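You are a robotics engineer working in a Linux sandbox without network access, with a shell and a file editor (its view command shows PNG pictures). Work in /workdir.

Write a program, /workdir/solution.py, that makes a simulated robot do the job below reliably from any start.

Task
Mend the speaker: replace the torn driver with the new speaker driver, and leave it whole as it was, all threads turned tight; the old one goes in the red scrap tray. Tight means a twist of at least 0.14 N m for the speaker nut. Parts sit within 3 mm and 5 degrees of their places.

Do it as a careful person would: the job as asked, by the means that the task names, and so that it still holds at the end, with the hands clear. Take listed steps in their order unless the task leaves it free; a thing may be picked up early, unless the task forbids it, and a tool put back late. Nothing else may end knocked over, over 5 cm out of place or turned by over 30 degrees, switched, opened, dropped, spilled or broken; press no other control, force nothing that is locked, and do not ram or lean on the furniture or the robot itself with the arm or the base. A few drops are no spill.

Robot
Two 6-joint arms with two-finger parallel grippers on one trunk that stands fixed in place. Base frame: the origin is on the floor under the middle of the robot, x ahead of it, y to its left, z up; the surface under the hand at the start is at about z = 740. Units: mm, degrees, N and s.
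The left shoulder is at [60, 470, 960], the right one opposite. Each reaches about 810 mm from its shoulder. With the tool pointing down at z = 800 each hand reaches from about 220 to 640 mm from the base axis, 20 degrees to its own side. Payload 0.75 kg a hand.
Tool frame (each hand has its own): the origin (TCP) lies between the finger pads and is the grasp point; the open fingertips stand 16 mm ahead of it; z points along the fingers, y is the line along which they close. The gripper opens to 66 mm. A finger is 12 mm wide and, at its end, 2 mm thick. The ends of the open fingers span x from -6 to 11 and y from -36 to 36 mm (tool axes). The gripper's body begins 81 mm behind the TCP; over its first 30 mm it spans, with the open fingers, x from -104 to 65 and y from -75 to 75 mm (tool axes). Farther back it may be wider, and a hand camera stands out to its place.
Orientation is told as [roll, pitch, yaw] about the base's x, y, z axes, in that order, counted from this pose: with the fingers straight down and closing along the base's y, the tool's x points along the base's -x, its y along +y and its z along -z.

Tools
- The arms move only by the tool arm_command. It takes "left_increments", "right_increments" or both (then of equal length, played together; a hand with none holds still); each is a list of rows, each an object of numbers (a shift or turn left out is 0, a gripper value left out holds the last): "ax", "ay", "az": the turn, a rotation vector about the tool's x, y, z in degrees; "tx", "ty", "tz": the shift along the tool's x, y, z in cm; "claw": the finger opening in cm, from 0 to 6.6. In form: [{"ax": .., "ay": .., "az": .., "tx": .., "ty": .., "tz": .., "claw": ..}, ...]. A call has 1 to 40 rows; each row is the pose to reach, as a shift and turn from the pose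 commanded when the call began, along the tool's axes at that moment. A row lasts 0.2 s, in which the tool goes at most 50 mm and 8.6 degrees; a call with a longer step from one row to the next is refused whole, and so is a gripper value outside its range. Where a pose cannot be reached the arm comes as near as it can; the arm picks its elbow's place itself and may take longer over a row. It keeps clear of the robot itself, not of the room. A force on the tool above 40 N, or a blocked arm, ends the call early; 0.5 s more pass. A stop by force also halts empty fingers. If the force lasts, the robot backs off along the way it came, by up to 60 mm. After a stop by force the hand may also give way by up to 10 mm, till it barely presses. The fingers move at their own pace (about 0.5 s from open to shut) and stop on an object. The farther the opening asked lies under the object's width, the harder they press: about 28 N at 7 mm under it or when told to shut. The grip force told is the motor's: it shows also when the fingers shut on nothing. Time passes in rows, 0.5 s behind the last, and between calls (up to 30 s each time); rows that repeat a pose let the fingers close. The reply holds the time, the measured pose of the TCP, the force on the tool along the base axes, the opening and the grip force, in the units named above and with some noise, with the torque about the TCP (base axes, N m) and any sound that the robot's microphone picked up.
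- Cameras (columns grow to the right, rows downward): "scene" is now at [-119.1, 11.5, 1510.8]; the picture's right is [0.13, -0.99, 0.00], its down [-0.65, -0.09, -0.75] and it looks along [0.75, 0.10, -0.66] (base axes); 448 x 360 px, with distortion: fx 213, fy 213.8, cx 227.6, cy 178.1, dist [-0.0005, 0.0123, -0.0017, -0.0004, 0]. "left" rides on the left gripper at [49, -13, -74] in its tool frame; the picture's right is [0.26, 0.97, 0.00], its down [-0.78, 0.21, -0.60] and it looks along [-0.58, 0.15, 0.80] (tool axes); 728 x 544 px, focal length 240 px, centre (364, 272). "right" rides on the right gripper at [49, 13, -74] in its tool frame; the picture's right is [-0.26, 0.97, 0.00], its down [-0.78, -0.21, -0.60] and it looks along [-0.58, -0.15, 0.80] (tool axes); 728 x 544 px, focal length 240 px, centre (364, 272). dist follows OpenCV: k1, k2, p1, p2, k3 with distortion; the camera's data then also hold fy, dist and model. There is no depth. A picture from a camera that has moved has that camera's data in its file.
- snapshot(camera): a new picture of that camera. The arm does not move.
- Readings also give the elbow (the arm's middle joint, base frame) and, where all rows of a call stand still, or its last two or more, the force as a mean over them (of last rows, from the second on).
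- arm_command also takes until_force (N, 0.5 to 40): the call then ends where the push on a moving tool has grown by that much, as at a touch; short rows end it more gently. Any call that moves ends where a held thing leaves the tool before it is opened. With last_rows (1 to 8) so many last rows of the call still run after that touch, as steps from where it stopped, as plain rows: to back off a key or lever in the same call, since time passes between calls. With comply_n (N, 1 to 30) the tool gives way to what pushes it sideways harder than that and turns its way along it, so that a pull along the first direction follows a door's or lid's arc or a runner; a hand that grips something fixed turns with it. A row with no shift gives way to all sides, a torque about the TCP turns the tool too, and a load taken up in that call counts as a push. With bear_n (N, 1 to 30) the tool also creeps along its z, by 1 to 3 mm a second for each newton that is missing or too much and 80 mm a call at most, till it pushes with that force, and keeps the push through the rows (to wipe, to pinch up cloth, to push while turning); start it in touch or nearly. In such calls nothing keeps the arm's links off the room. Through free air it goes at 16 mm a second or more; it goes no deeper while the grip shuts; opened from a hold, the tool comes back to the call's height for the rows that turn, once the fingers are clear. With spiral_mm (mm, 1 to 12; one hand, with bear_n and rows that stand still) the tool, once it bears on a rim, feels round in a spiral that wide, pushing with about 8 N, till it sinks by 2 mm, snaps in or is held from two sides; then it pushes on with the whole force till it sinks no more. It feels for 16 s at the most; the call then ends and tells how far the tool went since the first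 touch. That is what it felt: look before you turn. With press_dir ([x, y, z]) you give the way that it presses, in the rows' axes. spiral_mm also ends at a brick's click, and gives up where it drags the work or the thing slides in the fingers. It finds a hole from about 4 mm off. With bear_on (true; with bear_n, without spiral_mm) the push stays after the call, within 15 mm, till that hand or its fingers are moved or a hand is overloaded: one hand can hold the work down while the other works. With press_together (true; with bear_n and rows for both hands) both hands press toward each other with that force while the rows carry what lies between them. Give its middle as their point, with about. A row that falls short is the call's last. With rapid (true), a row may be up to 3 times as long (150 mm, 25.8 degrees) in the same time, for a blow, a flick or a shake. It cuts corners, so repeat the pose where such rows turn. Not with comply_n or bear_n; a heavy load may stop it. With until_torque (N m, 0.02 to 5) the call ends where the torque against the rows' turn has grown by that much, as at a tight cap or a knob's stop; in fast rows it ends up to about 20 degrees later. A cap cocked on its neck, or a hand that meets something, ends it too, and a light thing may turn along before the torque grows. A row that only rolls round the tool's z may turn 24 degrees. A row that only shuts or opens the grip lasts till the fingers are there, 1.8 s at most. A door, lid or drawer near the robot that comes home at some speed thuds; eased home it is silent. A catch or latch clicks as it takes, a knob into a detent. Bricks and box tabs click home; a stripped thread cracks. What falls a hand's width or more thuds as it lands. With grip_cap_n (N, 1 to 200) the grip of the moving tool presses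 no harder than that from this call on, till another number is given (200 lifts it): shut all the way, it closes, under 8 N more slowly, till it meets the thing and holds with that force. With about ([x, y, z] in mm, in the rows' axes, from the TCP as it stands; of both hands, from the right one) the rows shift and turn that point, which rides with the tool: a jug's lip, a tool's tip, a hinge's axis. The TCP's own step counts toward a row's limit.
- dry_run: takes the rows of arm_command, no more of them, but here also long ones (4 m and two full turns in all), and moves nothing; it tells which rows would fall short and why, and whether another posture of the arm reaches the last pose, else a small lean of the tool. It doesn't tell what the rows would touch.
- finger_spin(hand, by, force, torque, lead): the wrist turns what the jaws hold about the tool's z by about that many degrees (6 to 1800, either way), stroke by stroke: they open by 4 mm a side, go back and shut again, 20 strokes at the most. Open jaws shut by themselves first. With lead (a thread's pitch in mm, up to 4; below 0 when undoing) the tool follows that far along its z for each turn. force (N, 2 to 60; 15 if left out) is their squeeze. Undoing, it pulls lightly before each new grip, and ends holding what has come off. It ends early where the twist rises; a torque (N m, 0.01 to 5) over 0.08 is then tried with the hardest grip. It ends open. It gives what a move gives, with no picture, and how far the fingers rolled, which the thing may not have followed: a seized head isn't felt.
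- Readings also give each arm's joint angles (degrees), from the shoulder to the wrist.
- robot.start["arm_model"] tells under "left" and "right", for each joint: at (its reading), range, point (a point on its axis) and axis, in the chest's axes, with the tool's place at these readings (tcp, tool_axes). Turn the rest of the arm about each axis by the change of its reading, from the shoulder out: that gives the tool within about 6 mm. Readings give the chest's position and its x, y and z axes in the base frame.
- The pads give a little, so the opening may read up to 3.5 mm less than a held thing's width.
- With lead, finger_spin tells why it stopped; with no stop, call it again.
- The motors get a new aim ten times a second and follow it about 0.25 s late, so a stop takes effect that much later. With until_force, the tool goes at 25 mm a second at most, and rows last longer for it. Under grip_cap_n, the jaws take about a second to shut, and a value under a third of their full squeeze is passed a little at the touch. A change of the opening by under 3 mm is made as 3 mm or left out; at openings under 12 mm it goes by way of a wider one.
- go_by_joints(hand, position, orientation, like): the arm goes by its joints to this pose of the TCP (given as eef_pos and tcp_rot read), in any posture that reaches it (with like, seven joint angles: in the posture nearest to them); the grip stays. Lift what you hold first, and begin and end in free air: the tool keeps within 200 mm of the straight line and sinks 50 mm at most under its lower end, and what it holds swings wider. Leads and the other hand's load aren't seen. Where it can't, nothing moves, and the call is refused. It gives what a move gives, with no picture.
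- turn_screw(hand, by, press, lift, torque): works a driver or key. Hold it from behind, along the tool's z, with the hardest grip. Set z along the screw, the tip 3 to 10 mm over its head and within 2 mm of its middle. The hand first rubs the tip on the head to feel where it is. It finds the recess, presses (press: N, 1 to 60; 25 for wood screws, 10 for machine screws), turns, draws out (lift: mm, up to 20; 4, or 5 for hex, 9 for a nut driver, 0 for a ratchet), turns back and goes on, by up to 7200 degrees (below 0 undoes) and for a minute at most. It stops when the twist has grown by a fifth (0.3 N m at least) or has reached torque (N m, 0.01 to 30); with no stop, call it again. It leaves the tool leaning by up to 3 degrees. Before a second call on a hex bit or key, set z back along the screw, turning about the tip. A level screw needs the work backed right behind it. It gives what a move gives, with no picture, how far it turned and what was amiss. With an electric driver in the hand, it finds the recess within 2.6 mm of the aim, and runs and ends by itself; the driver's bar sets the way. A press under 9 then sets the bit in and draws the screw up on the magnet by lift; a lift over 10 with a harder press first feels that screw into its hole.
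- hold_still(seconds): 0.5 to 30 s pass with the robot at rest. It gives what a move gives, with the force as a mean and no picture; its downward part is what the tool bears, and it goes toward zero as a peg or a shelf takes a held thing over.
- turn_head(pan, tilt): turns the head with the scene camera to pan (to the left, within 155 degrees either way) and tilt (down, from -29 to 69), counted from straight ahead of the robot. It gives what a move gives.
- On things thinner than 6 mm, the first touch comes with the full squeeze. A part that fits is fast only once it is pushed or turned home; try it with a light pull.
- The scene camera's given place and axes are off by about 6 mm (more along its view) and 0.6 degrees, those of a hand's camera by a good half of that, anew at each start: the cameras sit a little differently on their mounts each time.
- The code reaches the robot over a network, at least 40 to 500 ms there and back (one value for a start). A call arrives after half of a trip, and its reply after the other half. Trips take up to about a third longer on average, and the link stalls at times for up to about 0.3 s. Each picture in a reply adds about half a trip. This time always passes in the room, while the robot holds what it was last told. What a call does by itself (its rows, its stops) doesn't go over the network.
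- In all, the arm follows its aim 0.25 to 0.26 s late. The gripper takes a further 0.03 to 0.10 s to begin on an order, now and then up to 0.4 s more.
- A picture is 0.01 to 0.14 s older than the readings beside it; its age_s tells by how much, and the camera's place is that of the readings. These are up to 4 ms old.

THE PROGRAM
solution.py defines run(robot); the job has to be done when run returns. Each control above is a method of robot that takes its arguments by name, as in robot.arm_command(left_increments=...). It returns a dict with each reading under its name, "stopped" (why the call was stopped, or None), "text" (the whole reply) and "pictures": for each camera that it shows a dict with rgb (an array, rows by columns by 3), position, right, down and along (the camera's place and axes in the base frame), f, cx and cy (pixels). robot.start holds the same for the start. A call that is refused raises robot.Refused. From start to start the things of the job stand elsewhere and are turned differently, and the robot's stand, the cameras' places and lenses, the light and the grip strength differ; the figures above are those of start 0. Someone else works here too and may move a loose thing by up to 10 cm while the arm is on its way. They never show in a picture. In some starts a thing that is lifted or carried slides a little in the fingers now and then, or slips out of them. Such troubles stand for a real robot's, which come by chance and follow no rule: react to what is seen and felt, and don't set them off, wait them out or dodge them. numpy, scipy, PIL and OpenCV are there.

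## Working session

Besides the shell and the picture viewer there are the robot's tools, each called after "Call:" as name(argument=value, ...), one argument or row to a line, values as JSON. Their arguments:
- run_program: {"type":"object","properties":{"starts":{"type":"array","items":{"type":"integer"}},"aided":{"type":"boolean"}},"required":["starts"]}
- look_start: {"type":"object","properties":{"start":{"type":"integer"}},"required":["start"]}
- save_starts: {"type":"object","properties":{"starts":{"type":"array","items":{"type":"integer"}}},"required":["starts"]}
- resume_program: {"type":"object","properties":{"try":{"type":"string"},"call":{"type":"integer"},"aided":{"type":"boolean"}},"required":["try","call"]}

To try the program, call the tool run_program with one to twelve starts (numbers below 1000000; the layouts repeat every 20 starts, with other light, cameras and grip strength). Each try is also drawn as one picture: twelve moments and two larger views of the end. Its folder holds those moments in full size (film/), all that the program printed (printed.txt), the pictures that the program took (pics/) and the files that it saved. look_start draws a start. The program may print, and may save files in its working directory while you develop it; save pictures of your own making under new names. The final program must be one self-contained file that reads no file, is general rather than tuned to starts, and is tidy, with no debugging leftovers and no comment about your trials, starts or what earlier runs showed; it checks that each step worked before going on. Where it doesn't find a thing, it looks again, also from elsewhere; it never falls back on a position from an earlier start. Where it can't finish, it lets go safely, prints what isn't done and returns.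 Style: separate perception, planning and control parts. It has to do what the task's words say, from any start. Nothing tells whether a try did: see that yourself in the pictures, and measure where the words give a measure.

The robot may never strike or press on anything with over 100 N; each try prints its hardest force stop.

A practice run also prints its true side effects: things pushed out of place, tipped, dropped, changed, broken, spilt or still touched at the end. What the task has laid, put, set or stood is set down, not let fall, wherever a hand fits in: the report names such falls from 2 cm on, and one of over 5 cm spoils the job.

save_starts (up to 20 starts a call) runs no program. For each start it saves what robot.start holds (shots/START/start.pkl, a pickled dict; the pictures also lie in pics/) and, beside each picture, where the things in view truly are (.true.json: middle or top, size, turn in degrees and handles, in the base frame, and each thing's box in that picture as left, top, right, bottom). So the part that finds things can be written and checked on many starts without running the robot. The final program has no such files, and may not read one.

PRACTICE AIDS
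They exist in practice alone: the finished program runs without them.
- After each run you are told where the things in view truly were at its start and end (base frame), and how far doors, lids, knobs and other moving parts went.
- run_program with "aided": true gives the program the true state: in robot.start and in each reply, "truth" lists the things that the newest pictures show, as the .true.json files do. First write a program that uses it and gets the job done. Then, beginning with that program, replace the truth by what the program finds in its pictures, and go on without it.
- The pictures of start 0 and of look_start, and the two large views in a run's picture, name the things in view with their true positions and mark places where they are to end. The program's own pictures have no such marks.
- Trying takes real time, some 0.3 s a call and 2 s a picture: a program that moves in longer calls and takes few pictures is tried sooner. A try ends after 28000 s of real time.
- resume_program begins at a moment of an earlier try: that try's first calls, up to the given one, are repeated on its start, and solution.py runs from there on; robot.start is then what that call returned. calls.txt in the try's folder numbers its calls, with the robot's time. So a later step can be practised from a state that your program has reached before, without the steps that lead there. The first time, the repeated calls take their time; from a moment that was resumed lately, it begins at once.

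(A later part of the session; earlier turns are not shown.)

```bash
cd /workdir && cat src/28_sight.py src/23_kit.py src/05_debug.py
```

```text
# =============================================================================
# Perception: looking
# =============================================================================

FAIR, SURE = 0.5, 0.72      # merits of a match: enough where a thing is expected, and anywhere
REGION = Pose((450.0, 0.0, 0.0))


class Sight:
    """Takes pictures and keeps the survey up to date with them."""

    def __init__(self, link, survey, kit):
        self.link, self.survey, self.kit = link, survey, kit
        self.mounts = {hand: fit_mount(hand.side, link.start["pictures"][hand.side], hand.opening)
                       for hand in survey.hands}
        self.boards = {}

    def picture(self, camera):
        reply = self.link.call("snapshot", camera=camera)
        picture = reply["pictures"][camera]
        board = board_colour(picture["rgb"])
        if board is not None:
            self.boards[camera] = board
        return reply, picture, self.boards.get(camera, BOARD_COLOUR)

    def overview(self):
        """A view of the scene camera."""
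        _, picture, board = self.picture("scene")
        return View(picture, told_pose(picture), board)

    def spot(self, view, thing, level):
        """Looks for a thing in a view of the scene camera, and enters its rough place."""
        screens = self.kit.screens(thing)
        matches = [find(view, thing.outline, pose, [7, 7, 1, 0.3, 0.3, thing.play], screens)
                   for pose in sweep(view, thing, REGION.raised(level).spun(90), 520, screens)]
        best = max(matches, key=lambda match: match.merit, default=Match(None))
        note("SPOT", thing.name, [(m.pose.p[:2].round(), round(m.pose.yaw), m.count, round(m.share, 2)) for m in matches])  # DBG
        if best.merit >= FAIR:
            self.survey.place(thing, Pose.level([*best.pose.p[:2], level], best.pose.yaw), 20.0)
        return best.merit >= FAIR

    def view(self, hand):
        """A view of a hand's camera."""
        reply, picture, board = self.picture(hand.side)
        hand.absorb_picture(picture)
        self.survey.follow(hand)
        if self.mounts[hand][1] < 0.7 and hand.held is None:
            self.mounts[hand] = max(self.mounts[hand], fit_mount(hand.side, picture, hand.opening), key=lambda fit: fit[1])
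        mount = self.mounts[hand][0]
        view = View(picture, hand.pose @ mount, board, [(solid, mount.inverse()) for solid in finger_solids(hand.opening)])
        view.raw = (picture, hand.q.copy(), reply.get("truth"))  # DBG
        return view

    def in_sight(self, hand, view, thing):
        """Poses the view by what is known now; returns what may hide the thing in it."""
        view.camera = hand.pose @ self.mounts[hand][0]
        held = [(hand.held.solid, hand.pose @ hand.hold)] if hand.held else []
        return self.kit.screens(thing) + held

    def scan(self, view, thing, shapes, spread, radius, screens):
        """The matches of a thing in any of these shapes round about its place, each with its shape."""
        found = [(find(view, shape.outline, pose, spread + np.diag(np.square([8, 8, 0, 0, 0, shape.play])), screens), shape)
                 for shape in shapes for pose in sweep(view, shape, thing.pose, radius, screens)]
        note("    SCAN", [(thing.shapes.index(s), m.pose.p.round().tolist(), round(m.pose.yaw), round(m.merit, 2)) for m, s in found if m.merit > 0.55])  # DBG
        return [(match, shape) for match, shape in found if not self.kit.twin_at(thing, match.pose.p)]

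    def observe(self, hand, view, thing, radius=130.0):
        """Looks for a standing thing where it should be, then round about; tells whether it was found."""
        screens, spread = self.in_sight(hand, view, thing), self.survey.spread(hand, thing)
        match, shape = find(view, thing.outline, thing.pose, spread, screens), thing.shape
        if radius and match.merit < SURE + 0.1 * thing.fallen:
            others = self.scan(view, thing, thing.shapes if thing.fallen else [shape], spread, radius, screens)
            others = [other for other in others if other[0].merit > max(SURE, match.merit + 0.08)]
            match, shape = max([(match, shape)] + others, key=lambda one: one[0].merit)
        step = thing.pose.step_to(match.pose)
        surprise = step @ np.linalg.solve(spread, step) if shape is thing.shape else np.inf
        show(view, hand, thing, shape.outline, match, screens, f"shape {thing.shapes.index(shape)} step {step.round(1)} surprise {surprise:.0f}")  # DBG
        if match.merit < (SURE if surprise > 30 else FAIR):
            return False
        if thing.fallen:
            thing.shape = thing.shapes[not dotted(view, match.pose, screens)] if shape.outline is GRILLE else shape
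            note("    LIES", thing.shapes.index(thing.shape))  # DBG
        if step[2:5] @ np.linalg.solve(spread[2:5, 2:5], step[2:5]) > 20:
            self.survey.distrust(hand)
        if surprise > 30:
            self.survey.place(thing, Pose.level([*match.pose.p[:2], thing.pose.p[2]], match.pose.yaw), 20.0, hand)
        self.survey.learn(hand, thing, match)
        verify(view, hand, thing)  # DBG
        return True

    def look(self, hand, thing, radius=130.0):
        return self.observe(hand, self.view(hand), thing, radius)

    def inspect(self, hand, view, standing=False):
        """Finds how the held thing lies in the fingers; tells whether it was found.

        A picture tells little about distance. So a thing that still stands keeps its known
        height, and one that has been carried is taken to have slid along the fingers.
        """
        view.camera = self.mounts[hand][0]
        best = Match(hand.hold)
        spreads = (([2.5, 0.3, 0.2, 0.5, 0.5, 0.7], [8, 0.5, 0.5, 1.5, 1.5, 1.5]) if standing else
                   ([0.3, 0.2, 1.5, 0.4, 0.8, 0.5], [3, 0.5, 6, 1.5, 10, 1.5]))
        for spread in spreads:
            match = find(view, hand.held.outline, hand.hold, spread)
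            best = match if match.merit > best.merit + 0.08 else best
            if best.merit > SURE:
                break
        show(view, hand, hand.held, hand.held.outline, best, (), f"held {hand.hold.step_to(best.pose).round(1)}")  # DBG
        if best.merit >= FAIR:
            hand.hold = best.pose
        return best.merit >= FAIR

    def lodged(self, hand, view, part, anywhere=False):
        """A part's pose in the speaker's frame, near its seat or anywhere on top; None if it does not show there."""
        speaker, outline = self.kit.speaker, part.outline[part.outline.layer != SOLID]
        self.in_sight(hand, view, speaker)
        likes = self.kit.likes(part)
        screens = self.kit.screens(speaker, part) + likes
        guesses = [(speaker.pose @ part.seat.raised(part.proud), [2.5, 2.5, 6, 3, 3, 2])]
        for level, play in self.kit.landings(part) if anywhere else ():
            guesses += [(pose, [4, 4, play, play + 1, play + 1, 6])
                        for pose in sweep(view, part, speaker.pose.raised(level), 95, screens, 2)]
        matches = [find(view, outline, pose, np.multiply(spread, [1] * 5 + [not part.round]), screens)
                   for pose, spread in guesses]
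        match = max(matches, key=lambda one: one.merit * all(np.linalg.norm((one.pose.p - like.p)[:2]) > 20 for _, like in likes))
        pose = speaker.pose.inverse() @ match.pose
        show(view, hand, part, outline, match, screens, f"part {part.seat.step_to(pose).round(1)}")  # DBG
        on_top = (np.abs(pose.p[:2]) < speaker.half + 5).all() and pose.p[2] > part.seat.p[2] - 6
        return pose if on_top and match.merit > FAIR + 0.05 else None

    def torn_well(self, hand, view):
        """Along the open speaker, where the torn driver sits; None if neither well shows it."""
        self.in_sight(hand, view, self.kit.speaker)
        merits = {x: find(view, TORN_TOP.at(x, DRIVER_SEAT), self.kit.speaker.pose, [2, 2, 1, 0.5, 0.5, 1]).merit
                  for x in (-WELL_X, WELL_X)}
        note("WELLS", merits)  # DBG
        best = max(merits, key=merits.get)
        return best if merits[best] > max(FAIR, merits[-best] + 0.2) else None


class Thing:
    """A thing of the job: how it lies and where it is. It has the attributes of its present shape."""
    shape = None  # DBG

    def __init__(self, name, shapes, weight=0.0, seat=None):
        self.name, self.weight = name, weight
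        self.shapes, self.shape = shapes, shapes[0]
        self.fallen = False                         # may it lie in any of its shapes?
        self.pose = None                            # where it stands; None while it is unseen, held or seated
        self.seat = seat and Pose(seat)             # its place in the speaker's frame
        self.seated = seat is not None
        self.proud = 0.0                            # how far over that place it stands
        self.perch = None                           # its pose in the speaker's frame while it lies loose on it

    def __getattr__(self, name):
        return getattr(self.shape, name)


class Kit:
    """The things of the job, and which of them sit in the speaker."""

    def __init__(self):
        self.speaker = Thing("speaker", [Shape(CLOSED, (180, 56, SEAM + GRILLE_HEIGHT), 33.0)], 7.5)
        self.grille = Thing("grille", grille_shapes(), 1.0, (0, 0, SEAM))
        self.plate = Thing("clamp plate", [Shape(PLATE, (166, 46, PLATE_HEIGHT), 1.5)], 0.5, (0, 0, PLATE_SEAT))
        self.nuts = [Thing("nut", nut_shapes(), 0.2, (x, 0, NUT_SEAT)) for x in (-STUD_X, STUD_X)]
        self.torn = Thing("torn driver", driver_shapes(TORN, TORN_FACE, BROWN), 0.5)
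        self.spare = Thing("new driver", driver_shapes(DRIVER, CONE, SOLID), 0.5)
        self.tray = Thing("scrap tray", [Shape(TRAY, (90, 100, 20.0))])
        self.things = [self.speaker, self.grille, self.plate, *self.nuts, self.torn, self.spare, self.tray]

    def where(self, thing):
        inside = thing.seat.raised(thing.proud) if thing.seated else thing.perch
        return self.speaker.pose @ inside if inside else thing.pose

    def anchor(self, thing):
        """What has to be seen to know where this thing is."""
        return thing if thing.pose else self.speaker

    def standing(self, *but):
        return [thing for thing in self.things if thing.pose is not None and thing not in but]

    def footprints(self, *but):
        return [(thing, thing.pose) for thing in self.standing(*but)]

    def screens(self, *but):
        """The solids that may hide something, with their poses."""
        return [(thing.solid, self.where(thing)) for thing in self.things
                if thing not in but and (thing.pose or thing.perch and self.speaker.pose)]

    def likes(self, part):
        """The solids, with their poses, of what sits in the speaker and could be taken for this part."""
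        if part is self.spare and part.seat:
            return [(Solid.drum(24.0, 0, DRIVER_HEIGHT + 2), self.speaker.pose @ Pose(part.seat.p * [-1, 1, 1]))]
        return [(Solid.drum(15.0, 0, NUT_HEIGHT + 3), self.where(nut)) for nut in self.nuts
                if nut.seated and nut is not part and part in self.nuts]

    def twin_at(self, thing, point):
        """Does another thing of the same looks lie at about this point?"""
        return any(other.name == thing.name and np.linalg.norm((other.pose.p - point)[:2]) < 25
                   for other in self.standing(thing))

    def landings(self, part):
        """The heights at which a part may come to lie on the speaker, each with its play."""
        if part in self.nuts:
            return [(NUT_SEAT, 0.5), (STUD_TOP, 0.5)]
        if part.round:
            return [(DECK, 0.5), (PLATE_SEAT, 0.5)]
        return [(level, 7.0) for level in np.arange(part.seat.p[2], STUD_TOP + 6, 14)]

    def set_well(self, x):
        """Notes which well holds the torn driver."""
        self.torn.seat = self.spare.seat = Pose((x, 0, DRIVER_SEAT))
        self.set_seated(self.torn, True)

    def set_seated(self, thing, seated):
        """Notes that a part has gone into the speaker or come out, which changes the speaker's looks."""
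        thing.seated, thing.pose, thing.perch = seated, None, None
        looks = CLOSED if self.grille.seated else PLATED if self.plate.seated else BARE
        if looks is BARE and self.torn.seat:
            x = self.torn.seat.p[0]
            well = (TORN_TOP.at(x, DRIVER_SEAT) if self.torn.seated
                    else CONE.at(x, DRIVER_SEAT) if self.spare.seated else WELL.at(x, 0))
            looks = BARE + CONE.at(-x, DRIVER_SEAT) + well
        self.speaker.shape.outline = looks

    def lodge(self, part, pose):
        """Notes where a part has come to lie, in the speaker's frame: in its seat, or loose."""
        error, nut = pose.p - part.seat.p, part in self.nuts
        aside, above, tilt = (6.0, THREAD + 2, 25.0) if nut else (3.0, 3.0, 6.5)
        self.set_seated(part, np.linalg.norm(error[:2]) < aside and error[2] < above and pose.tilt < tilt)
        if abs(error[2] - part.proud) > 2 or not part.seated:
            part.proud = float(np.clip(error[2], 0, nut * THREAD))
        part.perch = None if part.seated else pose
import pickle, time, os, traceback
_LOG = open('log.txt', 'w')
_T0 = time.time()
def note(*a):
    print(*a, file=_LOG); _LOG.flush()
def extra(rep):
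    return ' | '.join(l.split('; the commanded')[0] for l in rep['text'].split('\n') if not l.startswith(('left_', 'right_', 'chest', 'head pan', 'time:', 'stops so far')) and 'joints allow' not in l)
def things(rep):
    return [(t['name'].replace('speaker ',''), t['centre'], t['yaw'], t['tilt']) for t in rep.get('truth') or [] if 'centre' in t and not any(w in t['name'] for w in ('leaflet', 'board', 'tray'))]
np.set_printoptions(precision=2,suppress=True,linewidth=220)
_N=[0]
def show(view,hand,thing,outline,match,screens,text):
    _N[0]+=1;n=_N[0]
    note(f"SEE {n} {hand.side[0]} {thing.name} n={match.count} share={match.share:.2f} {text}")
    im=view.raw[0]['rgb'][:,:,::-1].copy()
    P,nn,s,f=edge_shifts(view,outline,match.pose,2.5,screens)
    if len(P):
        for q,a,b in zip(view.project(P),f,s): cv2.circle(im,(int(q[0]*8),int(q[1]*8)),9,(0,0,255) if not a else (0,255,0) if abs(b)<1 else (0,200,255),-1,cv2.LINE_AA,3)
    im=cv2.rotate(im,cv2.ROTATE_180);cv2.putText(im,f"{n} {thing.name} {match.share:.2f}",(5,22),0,0.7,(0,255,255),2)
    cv2.imwrite(f'see{n:03d}.jpg',im,[cv2.IMWRITE_JPEG_QUALITY,80])
def verify(view,hand,thing):
    name={'speaker':'speaker body','grille':'speaker grille','clamp plate':'driver clamp','nut':'speaker nut','new driver':'speaker driver'}.get(thing.name,thing.name)
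    T=[t for t in view.raw[2] or [] if t['name']==name and 'centre' in t]
    e=''
    if T:
        t=min(T,key=lambda t:np.linalg.norm(t['centre'][:2]-thing.pose.p[:2]));e=f"err {(thing.pose.p[:2]-t['centre'][:2]).round(1)} {0 if thing.round else wrap(thing.pose.yaw-t['yaw'],180):.1f}"
    note(f"    at {thing.pose.p.round(1)} {thing.pose.yaw:.1f} off {hand.offset.round(1)} {e}")
RESUME=None
STOP=99
HOOK=None
_C=[0]
def calls(): return _C[0]
class Counted:
    def __init__(s,r):
        s.r=r;s.start=pickle.load(open(os.path.dirname(RESUME)+'/start.pkl','rb')) if RESUME else r.start;s.Refused=r.Refused
        pickle.dump(s.start,open('start.pkl','wb'))
    def __getattr__(s,k):
        f=getattr(s.r,k)
        def g(**a):
            rep=f(**a);_C[0]+=1;s.last=rep;return rep
        return g
class _P(pickle.Pickler):
    def persistent_id(s,o):
        if isinstance(o,Counted): return 'robot'
        if isinstance(o,type) and globals().get(o.__name__) is o and o.__module__==Pose.__module__: return o.__name__
        if isinstance(o,Outline):
            for k in ('CLOSED','PLATED','BARE','GRILLE','PLATE','NUT','DRIVER','TORN','TRAY'):
                if globals()[k] is o: return k
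def restore(robot,repair):
    if not RESUME: return 0,repair
    class U(pickle.Unpickler):
        def persistent_load(s,k): return robot if k=='robot' else globals()[k]
    i,c,n,r=U(open(RESUME,'rb')).load();_C[0]=c;_N[0]=n
    for k,v in vars(repair).items(): vars(r).setdefault(k,v)
    for a,b in zip(r.kit.things,repair.kit.things):
        k=a.shapes.index(a.shape) if 'shapes' in vars(a) else 0;o=a.outline
        for key in vars(b.shape): vars(a).pop(key,None)
        for key,v in vars(b).items():
            if key in('shapes','weight') or key not in vars(a): setattr(a,key,v)
        a.shape=a.shapes[k]
        if a is r.kit.speaker: a.shape.outline=o
    if r.bench and not hasattr(r.bench,'taken'): r.bench.taken=cv2.morphologyEx(r.bench.board-r.bench.free,cv2.MORPH_OPEN,np.ones((9,9),np.uint8))
    if r.bench and not hasattr(r.bench,'inset'): r.bench.inset=CELL*distance_transform_edt(np.pad(r.bench.board,1))[1:-1,1:-1]
    if r.kit.nuts[0] not in r.peaks: r.peaks={n:[] for n in r.kit.nuts}
    for a,b in zip(r.hands,repair.hands):
        for k,v in vars(b).items(): vars(a).setdefault(k,v)
    r.left.partner,r.right.partner=r.right,r.left
    r.left.link=r.right.link=r.sight.link=r.link
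    if HOOK: exec(open(HOOK).read(),dict(globals(),repair=r,robot=robot,kit=r.kit))
    return i,r
def sync(repair,robot):
    for h in repair.hands: h.absorb(robot.r.start);h.lag=np.zeros(6)
    robot.last=robot.r.start
def checkpoint(i,first,name,repair):
    if i<first or i>STOP: return False
    WATCH[1:]={1:['speaker driver'],2:['speaker grille'],3:['speaker driver'],4:['speaker nut'],5:['speaker nut'],6:['driver clamp'],8:['torn driver'],9:['speaker driver'],10:['driver clamp'],11:['speaker nut','driver clamp'],12:['speaker nut','driver clamp'],13:['speaker nut','driver clamp'],14:['speaker grille'],15:['speaker grille'],16:['speaker grille']}.get(i,[])
    note(f"==== STEP {i} {name} call {calls()} real {time.time()-_T0:.0f} cpu {time.process_time():.0f}")
    with open(f'ck{i:02d}.pkl','wb') as f: _P(f).dump((i,calls(),_N[0],repair))
    return True
TNAME={'speaker':'speaker body','grille':'speaker grille','clamp plate':'driver clamp','nut':'speaker nut','new driver':'speaker driver'}
def truth_now(rep,part):
    T=rep.link.robot.last.get('truth') or []
    B=[t for t in T if t['name']=='speaker body'];P=[t for t in T if t['name']==TNAME.get(part.name,part.name)]
    if not B or not P: return ''
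    b=Pose.level([*B[0]['centre'][:2],BOARD],rep.kit.speaker.pose.yaw+wrap(B[0]['yaw']-rep.kit.speaker.pose.yaw,180))
    P=[(b.local(np.array(t['centre'])-UP*part.height/2)-part.seat.p,t) for t in P]
    d,t=min(P,key=lambda x:np.linalg.norm(x[0]))
    return f"true {d.round(1)} yaw {t['yaw']} tilt {t['tilt']} body {B[0]['centre']} {B[0]['yaw']} {B[0]['tilt']}"

WATCH=['speaker body']
def brief(rep):
    return ' '.join(f"<{t['name'].split()[-1]} {' '.join(str(round(v,1)) for v in t['centre'])} y{t['yaw']} t{t['tilt']}>" for t in rep.get('truth') or [] if t['name'] in WATCH and 'centre' in t)
```

```bash
cd /workdir && cat src/30_plan.py
```

```text
# =============================================================================
# Planning: where things go
# =============================================================================

WORK_PLACE = (355.0, 95.0)      # both hands reach the speaker here
RELAY_PLACE = (330.0, 20.0)     # and small parts about here
CELL = 5.0


class Bench:
    """Where there is room on the board, from a view of the scene camera."""

    def __init__(self, view, kit):
        self.kit = kit
        x, y = np.meshgrid(np.arange(200, 680, CELL), np.arange(-330, 600, CELL), indexing="ij")
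        self.cells = np.dstack([x, y, np.full(x.shape, BOARD)])
        green = cv2.medianBlur(np.uint8(view.layer_at(self.cells, SOLID) < 0.5), 5)
        _, labels, stats, _ = cv2.connectedComponentsWithStats(green)
        if len(stats) < 2:
            raise Trouble("the work board was not found")
        green = labels == 1 + stats[1:, cv2.CC_STAT_AREA].argmax()
        board = cv2.fillConvexPoly(np.zeros(x.shape, np.uint8), cv2.convexHull(np.argwhere(green)[:, ::-1].astype(np.int32)), 1)
        self.inset = CELL * distance_transform_edt(np.pad(board, 1))[1:-1, 1:-1]     # from the board's edge
        hidden = ~view.shows(self.cells.reshape(-1, 3), kit.screens(kit.tray)).reshape(x.shape)
        free = cv2.morphologyEx(np.uint8(green | hidden), cv2.MORPH_CLOSE, np.ones((15, 15), np.uint8)) & board
        self.free = free & np.roll(free, -6, axis=0)    # keeps off what stands at the back
        self.taken = cv2.morphologyEx(board - self.free, cv2.MORPH_OPEN, np.ones((9, 9), np.uint8))

    def under(self, points):
        """The index of the cell under each of these points."""
        index = np.round((points - self.cells[0, 0])[..., :2] / CELL)
        return tuple(np.clip(index, 0, np.subtract(self.free.shape, 1)).astype(int).T)

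    def level(self, point):
        """The height at which a thing lies that has come down at this point."""
        return BOARD if self.inset[self.under(point)] else TABLE + TRAY_FLOOR / 2

    def crowds(self, points):
        """Does any of these points lie over what stands on the board for good?"""
        return self.taken[self.under(points)].any()

    def bears(self, pose):
        """With the speaker at this pose, are both its studs well over the board?"""
        return self.inset[self.under(pose.apply([[-STUD_X, 0, 0], [STUD_X, 0, 0]]))].min() >= 20

    def covered(self, footprints):
        """The cells under any of these things at these poses."""
        cover = np.zeros(self.free.shape, bool)
        for thing, pose in footprints:
            cover |= (np.abs(pose.local(self.cells)[..., :2]) <= thing.half + CELL / 2).all(axis=2)
        return np.uint8(cover)

    def place(self, thing, near, usable, footprints=(), shape=None, spacing=22.0):
        """The free place for a thing, as it lies or in another shape, that is nearest to a point and passes a test; or None."""
        cover, shape = self.covered(self.kit.footprints(thing) + list(footprints)), shape or thing.shape
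        places = []
        for rank, yaw in enumerate((90.0, -90.0 if thing.swing else 0.0)):
            half = shape.half[::-1] if yaw else shape.half
            snug, roomy, apart = (np.ones(2 * np.ceil((half + extra) / CELL).astype(int) + 1, np.uint8) for extra in (3, 14, spacing))
            fits = cv2.erode(self.free, snug, borderValue=0) > cv2.dilate(cover, apart)
            costs = np.linalg.norm(self.cells[..., :2] - near, axis=2) + 40 * rank
            costs += (120 if shape.round else 25) * (1 - cv2.erode(self.free, roomy, borderValue=0))
            places += [(costs[i, j], yaw, *self.cells[i, j]) for i, j in 2 * np.argwhere(fits[::2, ::2])]
        poses = (Pose.level(point, yaw) for _, yaw, *point in sorted(places))
        return next((pose for pose in poses if usable(pose)), None)

    def work_place(self, footprints=(), usable=lambda pose: True):
        """Where the speaker is worked on: on the board, clear of these footprints and near where both hands reach."""
        cover = cv2.dilate(self.covered(footprints), np.ones((17, 41), np.uint8))
        fits = cv2.erode(self.free, np.ones((19, 39), np.uint8), borderValue=0) > cover
        for point in sorted(self.cells[fits], key=lambda point: np.linalg.norm(point[:2] - WORK_PLACE)):
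            if usable(Pose.level(point, 90.0)):
                return Pose.level(point, 90.0)
        raise Trouble("there is no room on the work board")


def berth(thing):
    """Footprints that keep other things far enough from a thing for the fingers to get round it."""
    ends = (-45, 0, 45) if thing.round else (0,)
    return [(thing, thing.pose @ Pose((x, y, 0))) for x in ends for y in (-45, 0, 45)]


def touches(thing, footprints, margin=10.0):
    """Does a round thing stand within margin of any of these things at these poses?"""
    return any(other.solid.gaps(pose, thing.pose.p + UP) < thing.half[0] + margin for other, pose in footprints)


def work_footprints(kit, work):
    """What has to be clear for opening the speaker: its place and the lane of the hand that holds it down."""
    return [(kit.speaker, work @ Pose((x, y, 0))) for x, y in ((5, -17), (5, 17), (-85, -17), (-85, 17))]


def gateway(kit, hand, start, goal, height):
    """The poses by which a carried part leaves or nears the speaker's flank, so that it is over the speaker only briefly."""
    speaker = kit.speaker
    if hand.held is None or speaker.pose is None:
        return []
    inner, outer = sorted((start, goal), key=lambda pose: np.abs(speaker.pose.local(pose.p)[:2] / speaker.half).max())
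    inside, outside = speaker.pose.local([inner.p, outer.p])
    if (np.abs(inside[:2]) > speaker.half).any() or abs(outside[0] - inside[0]) < 25:
        return []
    flank = speaker.half[1] + hand.held.half[1] + 8
    gates = [Pose(speaker.pose.apply([inside[0], y, height - speaker.pose.p[2]]), inner.R) for y in (flank, -flank)]
    return [min(gates, key=lambda gate: np.linalg.norm(gate.p - outer.p) + 5 * np.linalg.norm(hand.within_reach(gate).p - gate.p))]


def skyline(kit, start, end):
    """The height of what stands near the way between two points."""
    way = np.linspace(start, end, 20)
    tops = [thing.pose.p[2] + thing.height for thing in kit.standing()
            if thing.solid.gaps(thing.pose, way * [1, 1, 0] + UP * (thing.pose.p[2] + 1)).min() < 130]
    return max(tops + [BOARD])


# =============================================================================
# Planning: how things are gripped
# =============================================================================

OPEN = 66.0
STRETCH = 596.0     # the longest safe way from shoulder to wrist
TRUNK = 160.0       # the hands keep ahead of this x
FINGERTIP = 16.0    # how far ahead of the TCP the fingers end
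PAD = 3.0           # the middle of the pads, along the tool's x
BODY_POINTS = np.array([(x, y, -81) for x in np.linspace(-104, 65, 8) for y in np.linspace(-75, 75, 7)]
                       + [(x, y, z) for x in (-104, 65) for y in (-75, -25, 25, 75) for z in (-115, -150)]
                       + [(x, y, -68) for x in (35, 62) for y in (-25, 0, 25)])


def grip_pose(thing, spin=0.0, lean=0.0):
    """The tool's pose in the frame of a thing that it grips."""
    aside = PAD * np.cos(np.radians(lean)) + 10 * np.sin(np.radians(lean))
    return tool_pose(UP * thing.tip_z, spin, lean) @ Pose((-aside, 0, -FINGERTIP))


def opening_for(thing):
    return min(OPEN, thing.width + 16.0)


def headroom(thing, grip):
    """How far over this grip the fingertips are clear of the thing."""
    return thing.height - grip.p[2] + FINGERTIP + 9


def hand_points(thing):
    """Points on the gripper, in the tool's frame, with its fingers opened for this thing."""
    corners = np.minimum(np.vstack(FINGER_PARTS), 42) + [0, opening_for(thing) / 2, 0]
    points = ((corners[:, None] + corners[None]) / 2).reshape(-1, 3)
    return np.vstack([BODY_POINTS, points, points * MIRROR])


def neighbour(kit, thing):
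    """The movable thing that comes nearest to a hand that grips this one, if it is near enough to be in the way."""
    spins = range(0, 360, 45 if thing.round else 180)
    points = np.vstack([(thing.pose @ grip_pose(thing, spin)).apply(hand_points(thing)) for spin in spins])
    gaps = {other: other.solid.gaps(other.pose, points).min() for other in kit.standing(thing, kit.tray)}
    return min((other for other in gaps if gaps[other] < 20), key=gaps.get, default=None)


def grip_effort(kit, hand, thing, place, grip, margin=6.0):
    """How far the wrist has to roll for a grip on a thing at a place; infinite if it cannot be done with a margin."""
    tool = place @ grip
    if max(np.linalg.norm(hand.chain.wrist(tool.raised(rise))) for rise in (0, 70)) > STRETCH - margin:
        return np.inf
    points = tool.apply(hand_points(thing))
    if points[:, 0].min() < TRUNK or points[:len(BODY_POINTS), 2].min() < BOARD + 6:
        return np.inf
    obstacles = [other for other in kit.standing(thing, kit.tray) if other.solid.gaps(other.pose, place.p + UP) > 0]
    if (hand.held is not thing and thing.solid.gaps(place, tool.apply(BODY_POINTS)).min() < 3
            or any(other.solid.gaps(other.pose, points).min() < max(3, margin - 4) for other in obstacles)):
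        return np.inf
    q = hand.chain.posture(tool)
    return abs(q[5]) if hand.chain.slack(q) > 5 and q[4] > 15 else np.inf


class Carry:
    """A plan to take a thing somewhere: the hand, its grip in the thing's frame, the place
    to go to, and by how much more a round thing is turned on the way."""

    def __init__(self, hand, thing, grip, target, spin=0.0):
        self.hand, self.thing, self.grip, self.target, self.spin = hand, thing, grip, target, spin


def plan_carry(kit, hand, thing, target, into_speaker=False):
    """A carry of a thing by this hand to a target, or None.

    On the speaker the hand stands upright, with its camera looking along it.
    """
    source = kit.where(thing)
    spins = range(0, 360, 30) if thing.round else (0, 180)
    leans = (0,) if into_speaker else (0, 15, 25, 33, 42, 50) if thing.round else (0, 10, -10, 20, -20)
    for lean in leans:
        take, give = ({spin: grip_effort(kit, hand, thing, place, grip_pose(thing, spin, lean))
                       for spin in ((0,) if fixed else spins)}
                      for place, fixed in ((source, thing.seated), (target, into_speaker)))
        effort, first, last = min(((take[a] + give[b], a, b) for a in take for b in give if thing.round or a == b))
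        if np.isfinite(effort):
            return Carry(hand, thing, grip_pose(thing, first, lean), target, last - first)
    return None


def can_take(kit, hand, thing, place, margin=6.0):
    """Could this hand, standing upright, pick the thing up from that place?"""
    spins = range(0, 360, 45) if thing.round else (0,)
    return any(np.isfinite(grip_effort(kit, hand, thing, place, grip_pose(thing, spin), margin)) for spin in spins)


def can_work(kit, hand, place):
    """Could this hand turn both nuts of a speaker at that place?"""
    return all(np.isfinite(grip_effort(kit, hand, nut, place @ nut.seat, grip_pose(nut), 15.0)) for nut in kit.nuts)


def can_put(kit, hand, thing, place):
    """Could this hand bring the thing to that place?"""
    if hand.held is thing:
        return np.isfinite(grip_effort(kit, hand, thing, place, hand.hold.inverse(), 0.0))
    if hand.held or kit.where(thing) is None or np.linalg.norm(place.p - hand.chain.shoulder) > 750:
        return False
    return plan_carry(kit, hand, thing, place) is not None


def can_lean(bench, hand, thing, place, grip, margin=6.0):
    """Has the hand reach and room for this slanting grip on a thing at that place?"""
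    return (not bench.crowds((place @ grip).apply(BODY_POINTS))
            and np.isfinite(grip_effort(bench.kit, hand, thing, place, grip, margin)))


def swing_grips(bench, hand, thing, place, margin=6.0):
    """The grips, slanting by about half the swing, from which a thing that lies tipped at a place could be swung.

    Each comes with the turn about the upright under which the thing, lying the same, is swung.
    """
    for spin, middle in ((180, 5), (180, 15), (180, -5), (0, 5)):
        grip = grip_pose(thing, spin, middle + thing.swing * (-0.5 if spin else 0.5))
        for yaw in np.arange(0, 360, 45 if thing.round else thing.period):
            if can_lean(bench, hand, thing, place.spun(yaw), grip, margin):
                yield grip, Pose.level((0, 0, 0), yaw)


def plan_swing(bench, hands, thing):
    """A carry that swings a tipped thing onto its next shape, and the free place where it will then stand; or None."""
    points = thing.outline.points @ turn([0, thing.swing, 0]).T
    landing = Pose(-np.r_[(points.min(axis=0) + points.max(axis=0))[:2] / 2, points[:, 2].min()], turn([0, thing.swing, 0]))
    for hand in sorted(hands, key=lambda hand: np.linalg.norm(hand.chain.shoulder - thing.pose.p)):
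        for grip, turned in swing_grips(bench, hand, thing, thing.pose):
            place = bench.place(thing, thing.pose.p[:2], lambda pose: can_lean(bench, hand, thing, pose @ landing, grip), shape=thing.then)
            if place:
                return Carry(hand, thing, turned @ grip, place @ landing @ turned.inverse()), place.spun(thing.veer)
    return None


def leaves_room(bench, hand, thing, pose):
    """With a thing put there, is a place left for the clamp plate, if that is yet to come off the open speaker?"""
    kit = bench.kit
    if kit.grille.seated or not kit.plate.seated or kit.spare.seated:
        return True
    return bool(bench.place(kit.plate, pose.p[:2], lambda place: can_take(kit, hand, kit.plate, place, 13.0), [(thing, pose)]))


def plan_handing(bench, hands, thing, taker, near, footprints=()):
    """A hand and a free place for it to put a thing, from where the taker can pick it up; or None.

    A thing that is in a hand already makes do with narrower margins where room is short.
    """
    kit = bench.kit
    givers = [hand for hand in sorted(hands, key=lambda hand: np.linalg.norm(hand.chain.shoulder[:2] - near))
              if hand.held is thing or kit.where(thing) and can_put(kit, hand, thing, kit.where(thing))]
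    for giver, narrow in [(hand, False) for hand in givers] + [(hand, True) for hand in hands if hand.held is thing]:
        margin, spacing = (8.0, 12.0) if narrow else (13.0, 22.0)

        def suits(pose):
            taken = any(swing_grips(bench, taker, thing, pose, margin)) if thing.swing else can_take(kit, taker, thing, pose, margin)
            return taken and can_put(kit, giver, thing, pose) and (narrow or leaves_room(bench, taker, thing, pose))

        place = bench.place(thing, near, suits, footprints, spacing=spacing)
        if place:
            return giver, place
    return None


def viewpoint(hand, point, rise, spin=0.0):
    """A pose from which a hand's camera has a point in sight, about rise mm under the fingers."""
    way = (point - hand.chain.shoulder) * [1, 1, 0]
    distance = np.linalg.norm(way)
    back = distance - np.clip(distance, 240.0, 500.0)
    heading = np.degrees(np.arctan2(way[1], way[0]))
    return tool_pose(point - back * unit(way) + UP * rise, heading + spin * (back == 0),
                     np.degrees(np.arctan2(back, rise + 75.0)))


def gripped_pose(thing, seen):
    """A thing's pose in the tool's frame once the fingers have centred and squared it."""
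    up = unit(seen.R[:, 2] * [1, 0, 1])
    side = unit(np.cross(up, seen.R[:, 0]) if thing.round else seen.R[:, 1] * [0, 1, 0])
    return Pose(seen.p * [1, 0, 1], np.c_[np.cross(side, up), side, up])
```

```bash
cd /workdir && cat src/22_parts.py src/26_survey.py
```

```text
# =============================================================================
# Perception: what the parts look like
# =============================================================================

TABLE, BOARD = 740.0, 750.0
TRAY_FLOOR = 4.0
SEAM = 46.0              # heights over the speaker's foot: where the grille meets the body,
DECK = 51.0              # the deck with the wells,
PLATE_SEAT = 61.0        # the underside of the clamp plate,
NUT_SEAT = 70.0          # its top,
STUD_TOP = 79.0          # and the tips of the studs
GRILLE_HEIGHT, PLATE_HEIGHT, DRIVER_HEIGHT, NUT_HEIGHT = 42.0, 9.0, 26.0, 12.0
FLANGE = 16.3            # where a driver's magnet ends and its flange begins
DRIVER_SEAT = PLATE_SEAT - DRIVER_HEIGHT
WELL_X, STUD_X = 27.0, 70.0
DOT_PITCH = 3.55         # of the holes in the grille's top
THREAD, PITCH = 5.0, 0.8  # how far a nut rises till it is free, and with each turn

SOLID, DARK, TEAL, BRIGHT, BRASS, BROWN, RED = range(7)


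class Outline:
    """Points on a part's edges, in its own frame (origin under its middle, x along it).

    Each edge parts a high from a low region of one colour layer; high and low lead from the
    edge into them, at most by depth. An edge counts only where its wall faces the camera.
    """

    FIELDS = ("points", "tangents", "high", "low", "wall", "depth", "layer")

    def __init__(self, *fields):
        for name, values in zip(self.FIELDS, fields):
            setattr(self, name, values)

    def __add__(self, other):
        return type(self)(*(np.concatenate([getattr(self, n), getattr(other, n)]) for n in self.FIELDS))

    def __getitem__(self, chosen):
        return type(self)(*(getattr(self, n)[chosen] for n in self.FIELDS))

    def __len__(self):
        return len(self.points)

    def thinned(self, count):
        return self[::max(1, len(self) // count)]

    def at(self, x, z):
        moved = self[:]
        moved.points = self.points + [x, 0, z]
        return moved

    def faces(self, eye):
        """Which edges show from these eye positions, given in the part's frame."""
        towards = unit(np.asarray(eye)[..., None, :] - self.points)
        from_above = (towards[..., 2] > 0.12) | (self.high[:, 2] != 0)
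        return from_above & (((towards * self.wall).sum(axis=-1) > 0.06) | ~self.wall.any(axis=1))


class Silhouette(Outline):
    """The edges of convex pieces, for a part that may be seen from any side.

    An edge counts where it parts a face that is seen from one that is not, unless the sight
    comes from its blind side: a direction, and the cosine of the angle round that.
    """

    FIELDS = Outline.FIELDS + ("blind", "cosine")

    def faces(self, eye):
        towards = unit(np.asarray(eye)[..., None, :] - self.points)
        low, wall, blind = (np.einsum("...ni,ni->...n", towards, way) for way in (self.low, self.wall, self.blind))
        return (np.abs(low) < np.abs(wall)) & (blind < self.cosine)

    def thinned(self, count):
        return self[:3 * count]

    def posed(self, pose):
        moved = self[np.random.default_rng(0).permutation(len(self))]
        for name in ("points", "tangents", "high", "low", "wall", "blind"):
            setattr(moved, name, getattr(moved, name) @ pose.R.T)
        moved.points += pose.p
        return moved


def prism(layer, bottom, top, *section):
    """The silhouette of an upright piece; its section is given as for an edge."""
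    corners, rows = np.vstack([edge("face", layer, z, *section).points for z in (bottom, top)]), []
    hull = ConvexHull(corners)
    for face, k in np.argwhere(hull.neighbors > np.arange(len(hull.neighbors))[:, None]):
        start, end = corners[np.delete(hull.simplices[face], k)]
        one, other = hull.equations[[face, hull.neighbors[face, k]], :3]
        out, count = one + other, int(np.linalg.norm(end - start) / 5) + 1
        if one @ other < 0.999:
            rows += [(start + (end - start) * (n + 0.5) / count, unit(end - start), -unit(out), unit(out),
                      (one - other) / np.linalg.norm(out), (top - bottom) / 2, layer, UP, 1.0) for n in range(count)]
    return Silhouette(*map(np.array, zip(*rows)))


def painted(outline):
    """Edges on a part's top, as a piece of its silhouette."""
    ups = np.tile(UP, (len(outline), 1))
    return Silhouette(outline.points, outline.tangents, outline.high, outline.low, 100 * ups,
                      outline.depth, outline.layer, -ups, np.full(len(ups), -0.35))


def edge(kind, layer, z, radius, half_x=None, half_y=None, depth=8.0):
    """A level edge round a circle or a rounded rectangle.

    Kinds: "face" bounds a top, "hole" an opening in it, "far" a top where it stands out against
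    the background, "foot" and "brim" the lower and upper end of a wall's colour.
    """
    straight = np.array([(half_x or radius) - radius, (half_y or radius) - radius])
    per_corner = int(np.clip(radius / 1.3, 3, 9))
    points, normals = [], []
    for quarter, corner in enumerate(([1, 1], [-1, 1], [-1, -1], [1, -1])):
        for angle in np.radians(90 * (quarter + (np.arange(per_corner) + 0.5) / per_corner)):
            normals.append([np.cos(angle), np.sin(angle)])
            points.append(straight * corner + radius * np.array(normals[-1]))
    for axis, spacing in ((0, 3.0), (1, 7.0)):
        length = straight[1 - axis]
        for sign in (1, -1):
            for along in np.linspace(-length, length, int(2 * length / spacing)):
                normals.append(np.roll([sign, 0], axis))
                points.append(np.roll([sign * (straight[axis] + radius), along], axis))
    count = len(points)
    out, up = np.c_[normals, np.zeros(count)], np.tile(UP, (count, 1))
    high, low, wall = {"face": (-out, out, 0 * out), "hole": (out, -out, 0 * out), "far": (-out, out, -out),
                       "foot": (up, out, out), "brim": (-up, up, out)}[kind]
    return Outline(np.c_[points, np.full(count, z)], np.cross(UP, out), high, low, wall,
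                   np.full(count, depth), np.full(count, layer))


def ends(outline):
    return outline[np.abs(outline.tangents[:, 1]) > 0.5]


def sides(outline):
    return outline[np.abs(outline.tangents[:, 1]) <= 0.5]


CASE = (6.0, 90.0, 27.8)
GRILLE = edge("far", DARK, GRILLE_HEIGHT - 1, *CASE, depth=20) + edge("foot", DARK, 0, *CASE, depth=20)
PLATE_TOP = (sides(edge("face", BRIGHT, PLATE_HEIGHT, 5.8, 83.0, 23.0))
             + ends(edge("far", BRIGHT, PLATE_HEIGHT, 5.8, 83.0, 23.0))
             + edge("hole", BRIGHT, PLATE_HEIGHT, 15.8, depth=5).at(WELL_X, 0)
             + edge("hole", BRIGHT, PLATE_HEIGHT, 15.8, depth=5).at(-WELL_X, 0))
PLATE = PLATE_TOP + edge("far", SOLID, PLATE_HEIGHT, 5.8, 83.0, 23.0) + edge("foot", SOLID, 0, 5.8, 83.0, 23.0)
NUT = edge("far", BRASS, NUT_HEIGHT - 0.5, 11.0, depth=6) + edge("foot", BRASS, 0.8, 11.0, depth=6)
CONE = edge("hole", BRIGHT, DRIVER_HEIGHT - 0.8, 16.2, depth=2) + edge("face", BRIGHT, DRIVER_HEIGHT - 1.9, 5.1, depth=4)
DRIVER = CONE + edge("far", SOLID, DRIVER_HEIGHT - 0.6, 20.0, depth=10)
TORN_FACE = edge("hole", BROWN, DRIVER_HEIGHT - 0.8, 16.2, depth=2)
TORN_TOP = TORN_FACE + edge("far", BROWN, DRIVER_HEIGHT - 0.4, 20.0, depth=2)
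TORN = TORN_TOP + edge("foot", BROWN, FLANGE, 20.0, depth=2)
TRAY = edge("far", RED, 20.0, 8.0, 45.0, 50.0, depth=20) + edge("foot", RED, 0, 8.0, 45.0, 50.0, depth=15)

FOOT = edge("foot", TEAL, 0, *CASE, depth=20)
CLOSED = FOOT + edge("brim", TEAL, SEAM, *CASE, depth=20) + edge("far", DARK, SEAM + GRILLE_HEIGHT - 1, *CASE, depth=20)
NEAR_END = ends(edge("brim", TEAL, SEAM, 4.0, 87.3, 25.0, depth=6))
PLATED = FOOT + NEAR_END + PLATE_TOP.at(0, PLATE_SEAT)
BARE = (FOOT + NEAR_END + sides(edge("far", DARK, SEAM, 6.0, 89.5, 27.3, depth=20))
        + ends(edge("far", DARK, DECK - 0.7, 4.0, 87.3, 25.0, depth=20)))
WELL = edge("face", TEAL, DECK - 0.5, 14.2, depth=6)


class Shape:
    """A way in which a thing can lie: its looks, its size and how far over its foot the fingertips hold it.

    A tipped thing comes onto its next shape by a swing about its y axis.
    """

    def __init__(self, outline, size, tip_z=0.0, swing=0.0, then=None, veer=0.0):
        self.outline, self.tip_z = outline, tip_z
        self.swing, self.then, self.veer = swing, then, veer    # veer: how the next shape is turned against this one
        self.half, self.height = np.array(size[:2]) / 2, size[2]
        self.width, self.round = size[1], size[0] == size[1]
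        self.period = 360.0 if isinstance(outline, Silhouette) else 180.0
        self.play = 0.0 if self.round else 6.0 if max(size) > 60 else 90.0     # how roughly a sweep tells its yaw
        self.solid = (Solid.drum(self.half[0], 0, self.height, 1.0) if self.round
                      else Solid.box(*self.half, 0, self.height, 1.0))


def toppled(silhouette, rotation, middle, *handling, **more):
    """The shape of a part that has toppled by this rotation, centred under a point of its axis."""
    axes = turn(rotation)
    outline = silhouette.posed(Pose(-np.r_[middle * axes[:2, 2], (silhouette.points @ axes[2]).min()], axes))
    return Shape(outline, np.abs(outline.points).max(axis=0) * [2, 2, 1], *handling, **more)


def driver_shapes(outline, face, flange):
    """A driver stands on its magnet, lies on its side or rests on its flange, which has this colour."""
    size, magnet = (40, 40, DRIVER_HEIGHT), prism(DARK, 0, FLANGE, 13.7)
    magnet.cosine = np.sin(np.arctan2(FLANGE - magnet.points[:, 2] + 0.5, 12.0))
    rim = prism(flange, FLANGE, DRIVER_HEIGHT - 0.6, 20.0)
    rim = rim[rim.tangents[:, 2] == 0][::2]
    rim.blind = unit(rim.points * [1, 1, 0])                # the flange shows well only beside the magnet
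    rim.cosine = np.where(rim.points[:, 2] > FLANGE + 1, -1.0, 0.6)
    upright = Shape(outline, size, 18.5)
    side = toppled(magnet + rim + painted(face), (0, -69, 0), 21.0, 10.5, 69.0, upright)
    flipped = (edge("far", DARK, DRIVER_HEIGHT, 13.7) + edge("foot", DARK, DRIVER_HEIGHT - FLANGE, 13.7, depth=5)
               + (edge("far", flange, DRIVER_HEIGHT - FLANGE, 20.0) + edge("foot", flange, 0.5, 20.0))[::2])
    return [upright, side, Shape(flipped, size, 1.5, 90.0, side)]


def nut_shapes():
    upright = Shape(NUT, (22, 22, NUT_HEIGHT), 2.0)
    return [upright, toppled(prism(BRASS, 0.4, NUT_HEIGHT - 0.4, 11.0), (0, -90, 0), NUT_HEIGHT / 2, 7.0, 65.0, upright)]


def grille_shapes():
    """From its back and from its side alike, the grille gets onto its rim by way of its end."""
    size, body = (180, 56, GRILLE_HEIGHT), prism(DARK, 0, GRILLE_HEIGHT - 0.5, *CASE)
    upright = Shape(GRILLE, size, 10.0)
    end = toppled(body, (0, -90, 0), GRILLE_HEIGHT / 2, 140.0, 90.0, upright)
    return [upright, Shape(GRILLE, size, 25.0, 90.0, end), toppled(body, (90, 0, 0), GRILLE_HEIGHT / 2, 38.0, 90.0, end, veer=90.0), end]


# =============================================================================
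# Perception: keeping track of the things and of the arms' misreading
# =============================================================================

MISREADING = np.array([1.5, 1.5, 2.0, 3.0, 3.0, 2.5])    # of each joint, in degrees
DRIFT = np.array([0.012, 0.015, 0.015, 0.02, 0.02, 0.015])  # its change over a degree of travel
LEVEL = [0, 1, 5]                                        # the steps open to a thing that stands
FIT_ERROR = np.array([0.25, 0.25, 0.6, 0.4, 0.4, 0.1])   # of a match, at the thing's top
SIZE_ERROR = 0.0025                                      # of the angle, in radians, that a thing spans


class Survey:
    """A Kalman filter over each joint's misreading and each standing thing's x, y and yaw.

    Things stand level on known heights, so each look at one also tells how the arm is misread.
    """

    def __init__(self, hands, things):
        self.hands, self.things = hands, things
        self.slots = {hand: 6 * k + np.arange(6) for k, hand in enumerate(hands)}
        self.slots.update({thing: 6 * len(hands) + 3 * k + np.arange(3) for k, thing in enumerate(things)})
        self.doubt = np.diag(np.r_[np.tile(MISREADING ** 2, len(hands)), np.zeros(3 * len(things))])
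        self.postures = {hand: hand.q.copy() for hand in hands}

    def follow(self, hand):
        """Allows for the misreading having changed with the posture."""
        travel = np.abs(hand.q - self.postures[hand])
        travel[1:5] += 0.5 * travel[1:].max()
        slot = self.slots[hand]
        self.doubt[slot, slot] += DRIFT ** 2 * travel
        self.postures[hand] = hand.q.copy()

    def distrust(self, hand):
        """Allows for the misreading being other than was thought."""
        slot = self.slots[hand]
        self.doubt[slot, slot] += 0.3 * MISREADING ** 2

    def carried(self, hand, point):
        """The step that each degree of misreading gives to a point that rides with the hand."""
        tool, jacobian = hand.chain.forward(hand.q + hand.offset)
        jacobian[:3] += np.radians(np.cross(jacobian[3:].T, point - tool.p).T)
        slopes = np.zeros((6, len(self.doubt)))
        slopes[:, self.slots[hand]] = jacobian
        return slopes

    def apparent(self, hand, thing):
        """How each unknown moves the thing as the hand's camera sees it."""
        slopes = -self.carried(hand, thing.pose.p)
        slopes[LEVEL, self.slots[thing]] = 1.0
        return slopes

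    def spread(self, hand, thing):
        """The covariance of the step from where the camera should see the thing to where it does."""
        slopes, errors = self.apparent(hand, thing), np.diag(FIT_ERROR)
        errors[:3, 3:] = np.radians(np.cross(errors[3:, 3:], -0.8 * thing.height * UP).T)
        sight = thing.pose.p - hand.pose.apply(nominal_mount(hand.side).p)
        depth = np.r_[sight * np.linalg.norm(sight) * SIZE_ERROR / thing.half.max(), 0, 0, 0]
        return slopes @ self.doubt @ slopes.T + errors @ errors.T + np.outer(depth, depth)

    def place(self, thing, pose, error, hand=None):
        """Starts a thing afresh at a pose, which may have been told by a hand."""
        thing.pose = Pose.level(pose.p, pose.yaw)
        change = np.eye(len(self.doubt))
        change[self.slots[thing]] = self.carried(hand, pose.p)[LEVEL] if hand else 0.0
        self.doubt = change @ self.doubt @ change.T
        self.loosen(thing, error)

    def face(self, thing, yaw):
        """Of a long thing's two like ends, counts as its front the one that points nearer to yaw."""
        thing.pose = Pose.level(thing.pose.p, yaw + wrap(thing.pose.yaw - yaw, 180.0))

    def loosen(self, thing, error):
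        """Allows for the thing having shifted by about error mm, and turned to match."""
        slot = self.slots[thing]
        self.doubt[slot, slot] += np.square([error, error, 0.0 if thing.round else min(0.7 * error, 20.0)])

    def swing(self, thing, pivot, angle):
        """Allows for the thing having turned by about this angle round a point."""
        step = angle * np.r_[np.radians(np.cross(UP, thing.pose.p - pivot))[:2], 1.0]
        self.doubt[np.ix_(self.slots[thing], self.slots[thing])] += np.outer(step, step)

    def learn(self, hand, thing, match):
        """Takes in a match from the picture that this hand has just taken."""
        seen = hand.pose.inverse() @ match.pose
        total = np.zeros(len(self.doubt))
        for _ in range(3):
            slopes = self.apparent(hand, thing)
            step = thing.pose.step_to(hand.pose @ seen) + slopes @ total
            gain = self.doubt @ slopes.T @ np.linalg.inv(np.eye(6) + match.weight @ self.spread(hand, thing))
            change = gain @ (match.weight @ step + match.pull) - total
            self.shift(change)
            total += change
        self.doubt -= gain @ match.weight @ slopes @ self.doubt
        self.doubt = (self.doubt + self.doubt.T) / 2

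    def shift(self, change):
        for hand in self.hands:
            hand.offset = hand.offset + change[self.slots[hand]]
        for thing in self.things:
            if thing.pose is not None:
                x, y, yaw = change[self.slots[thing]]
                thing.pose = thing.pose.moved(np.array([x, y, 0, 0, 0, yaw]))
```

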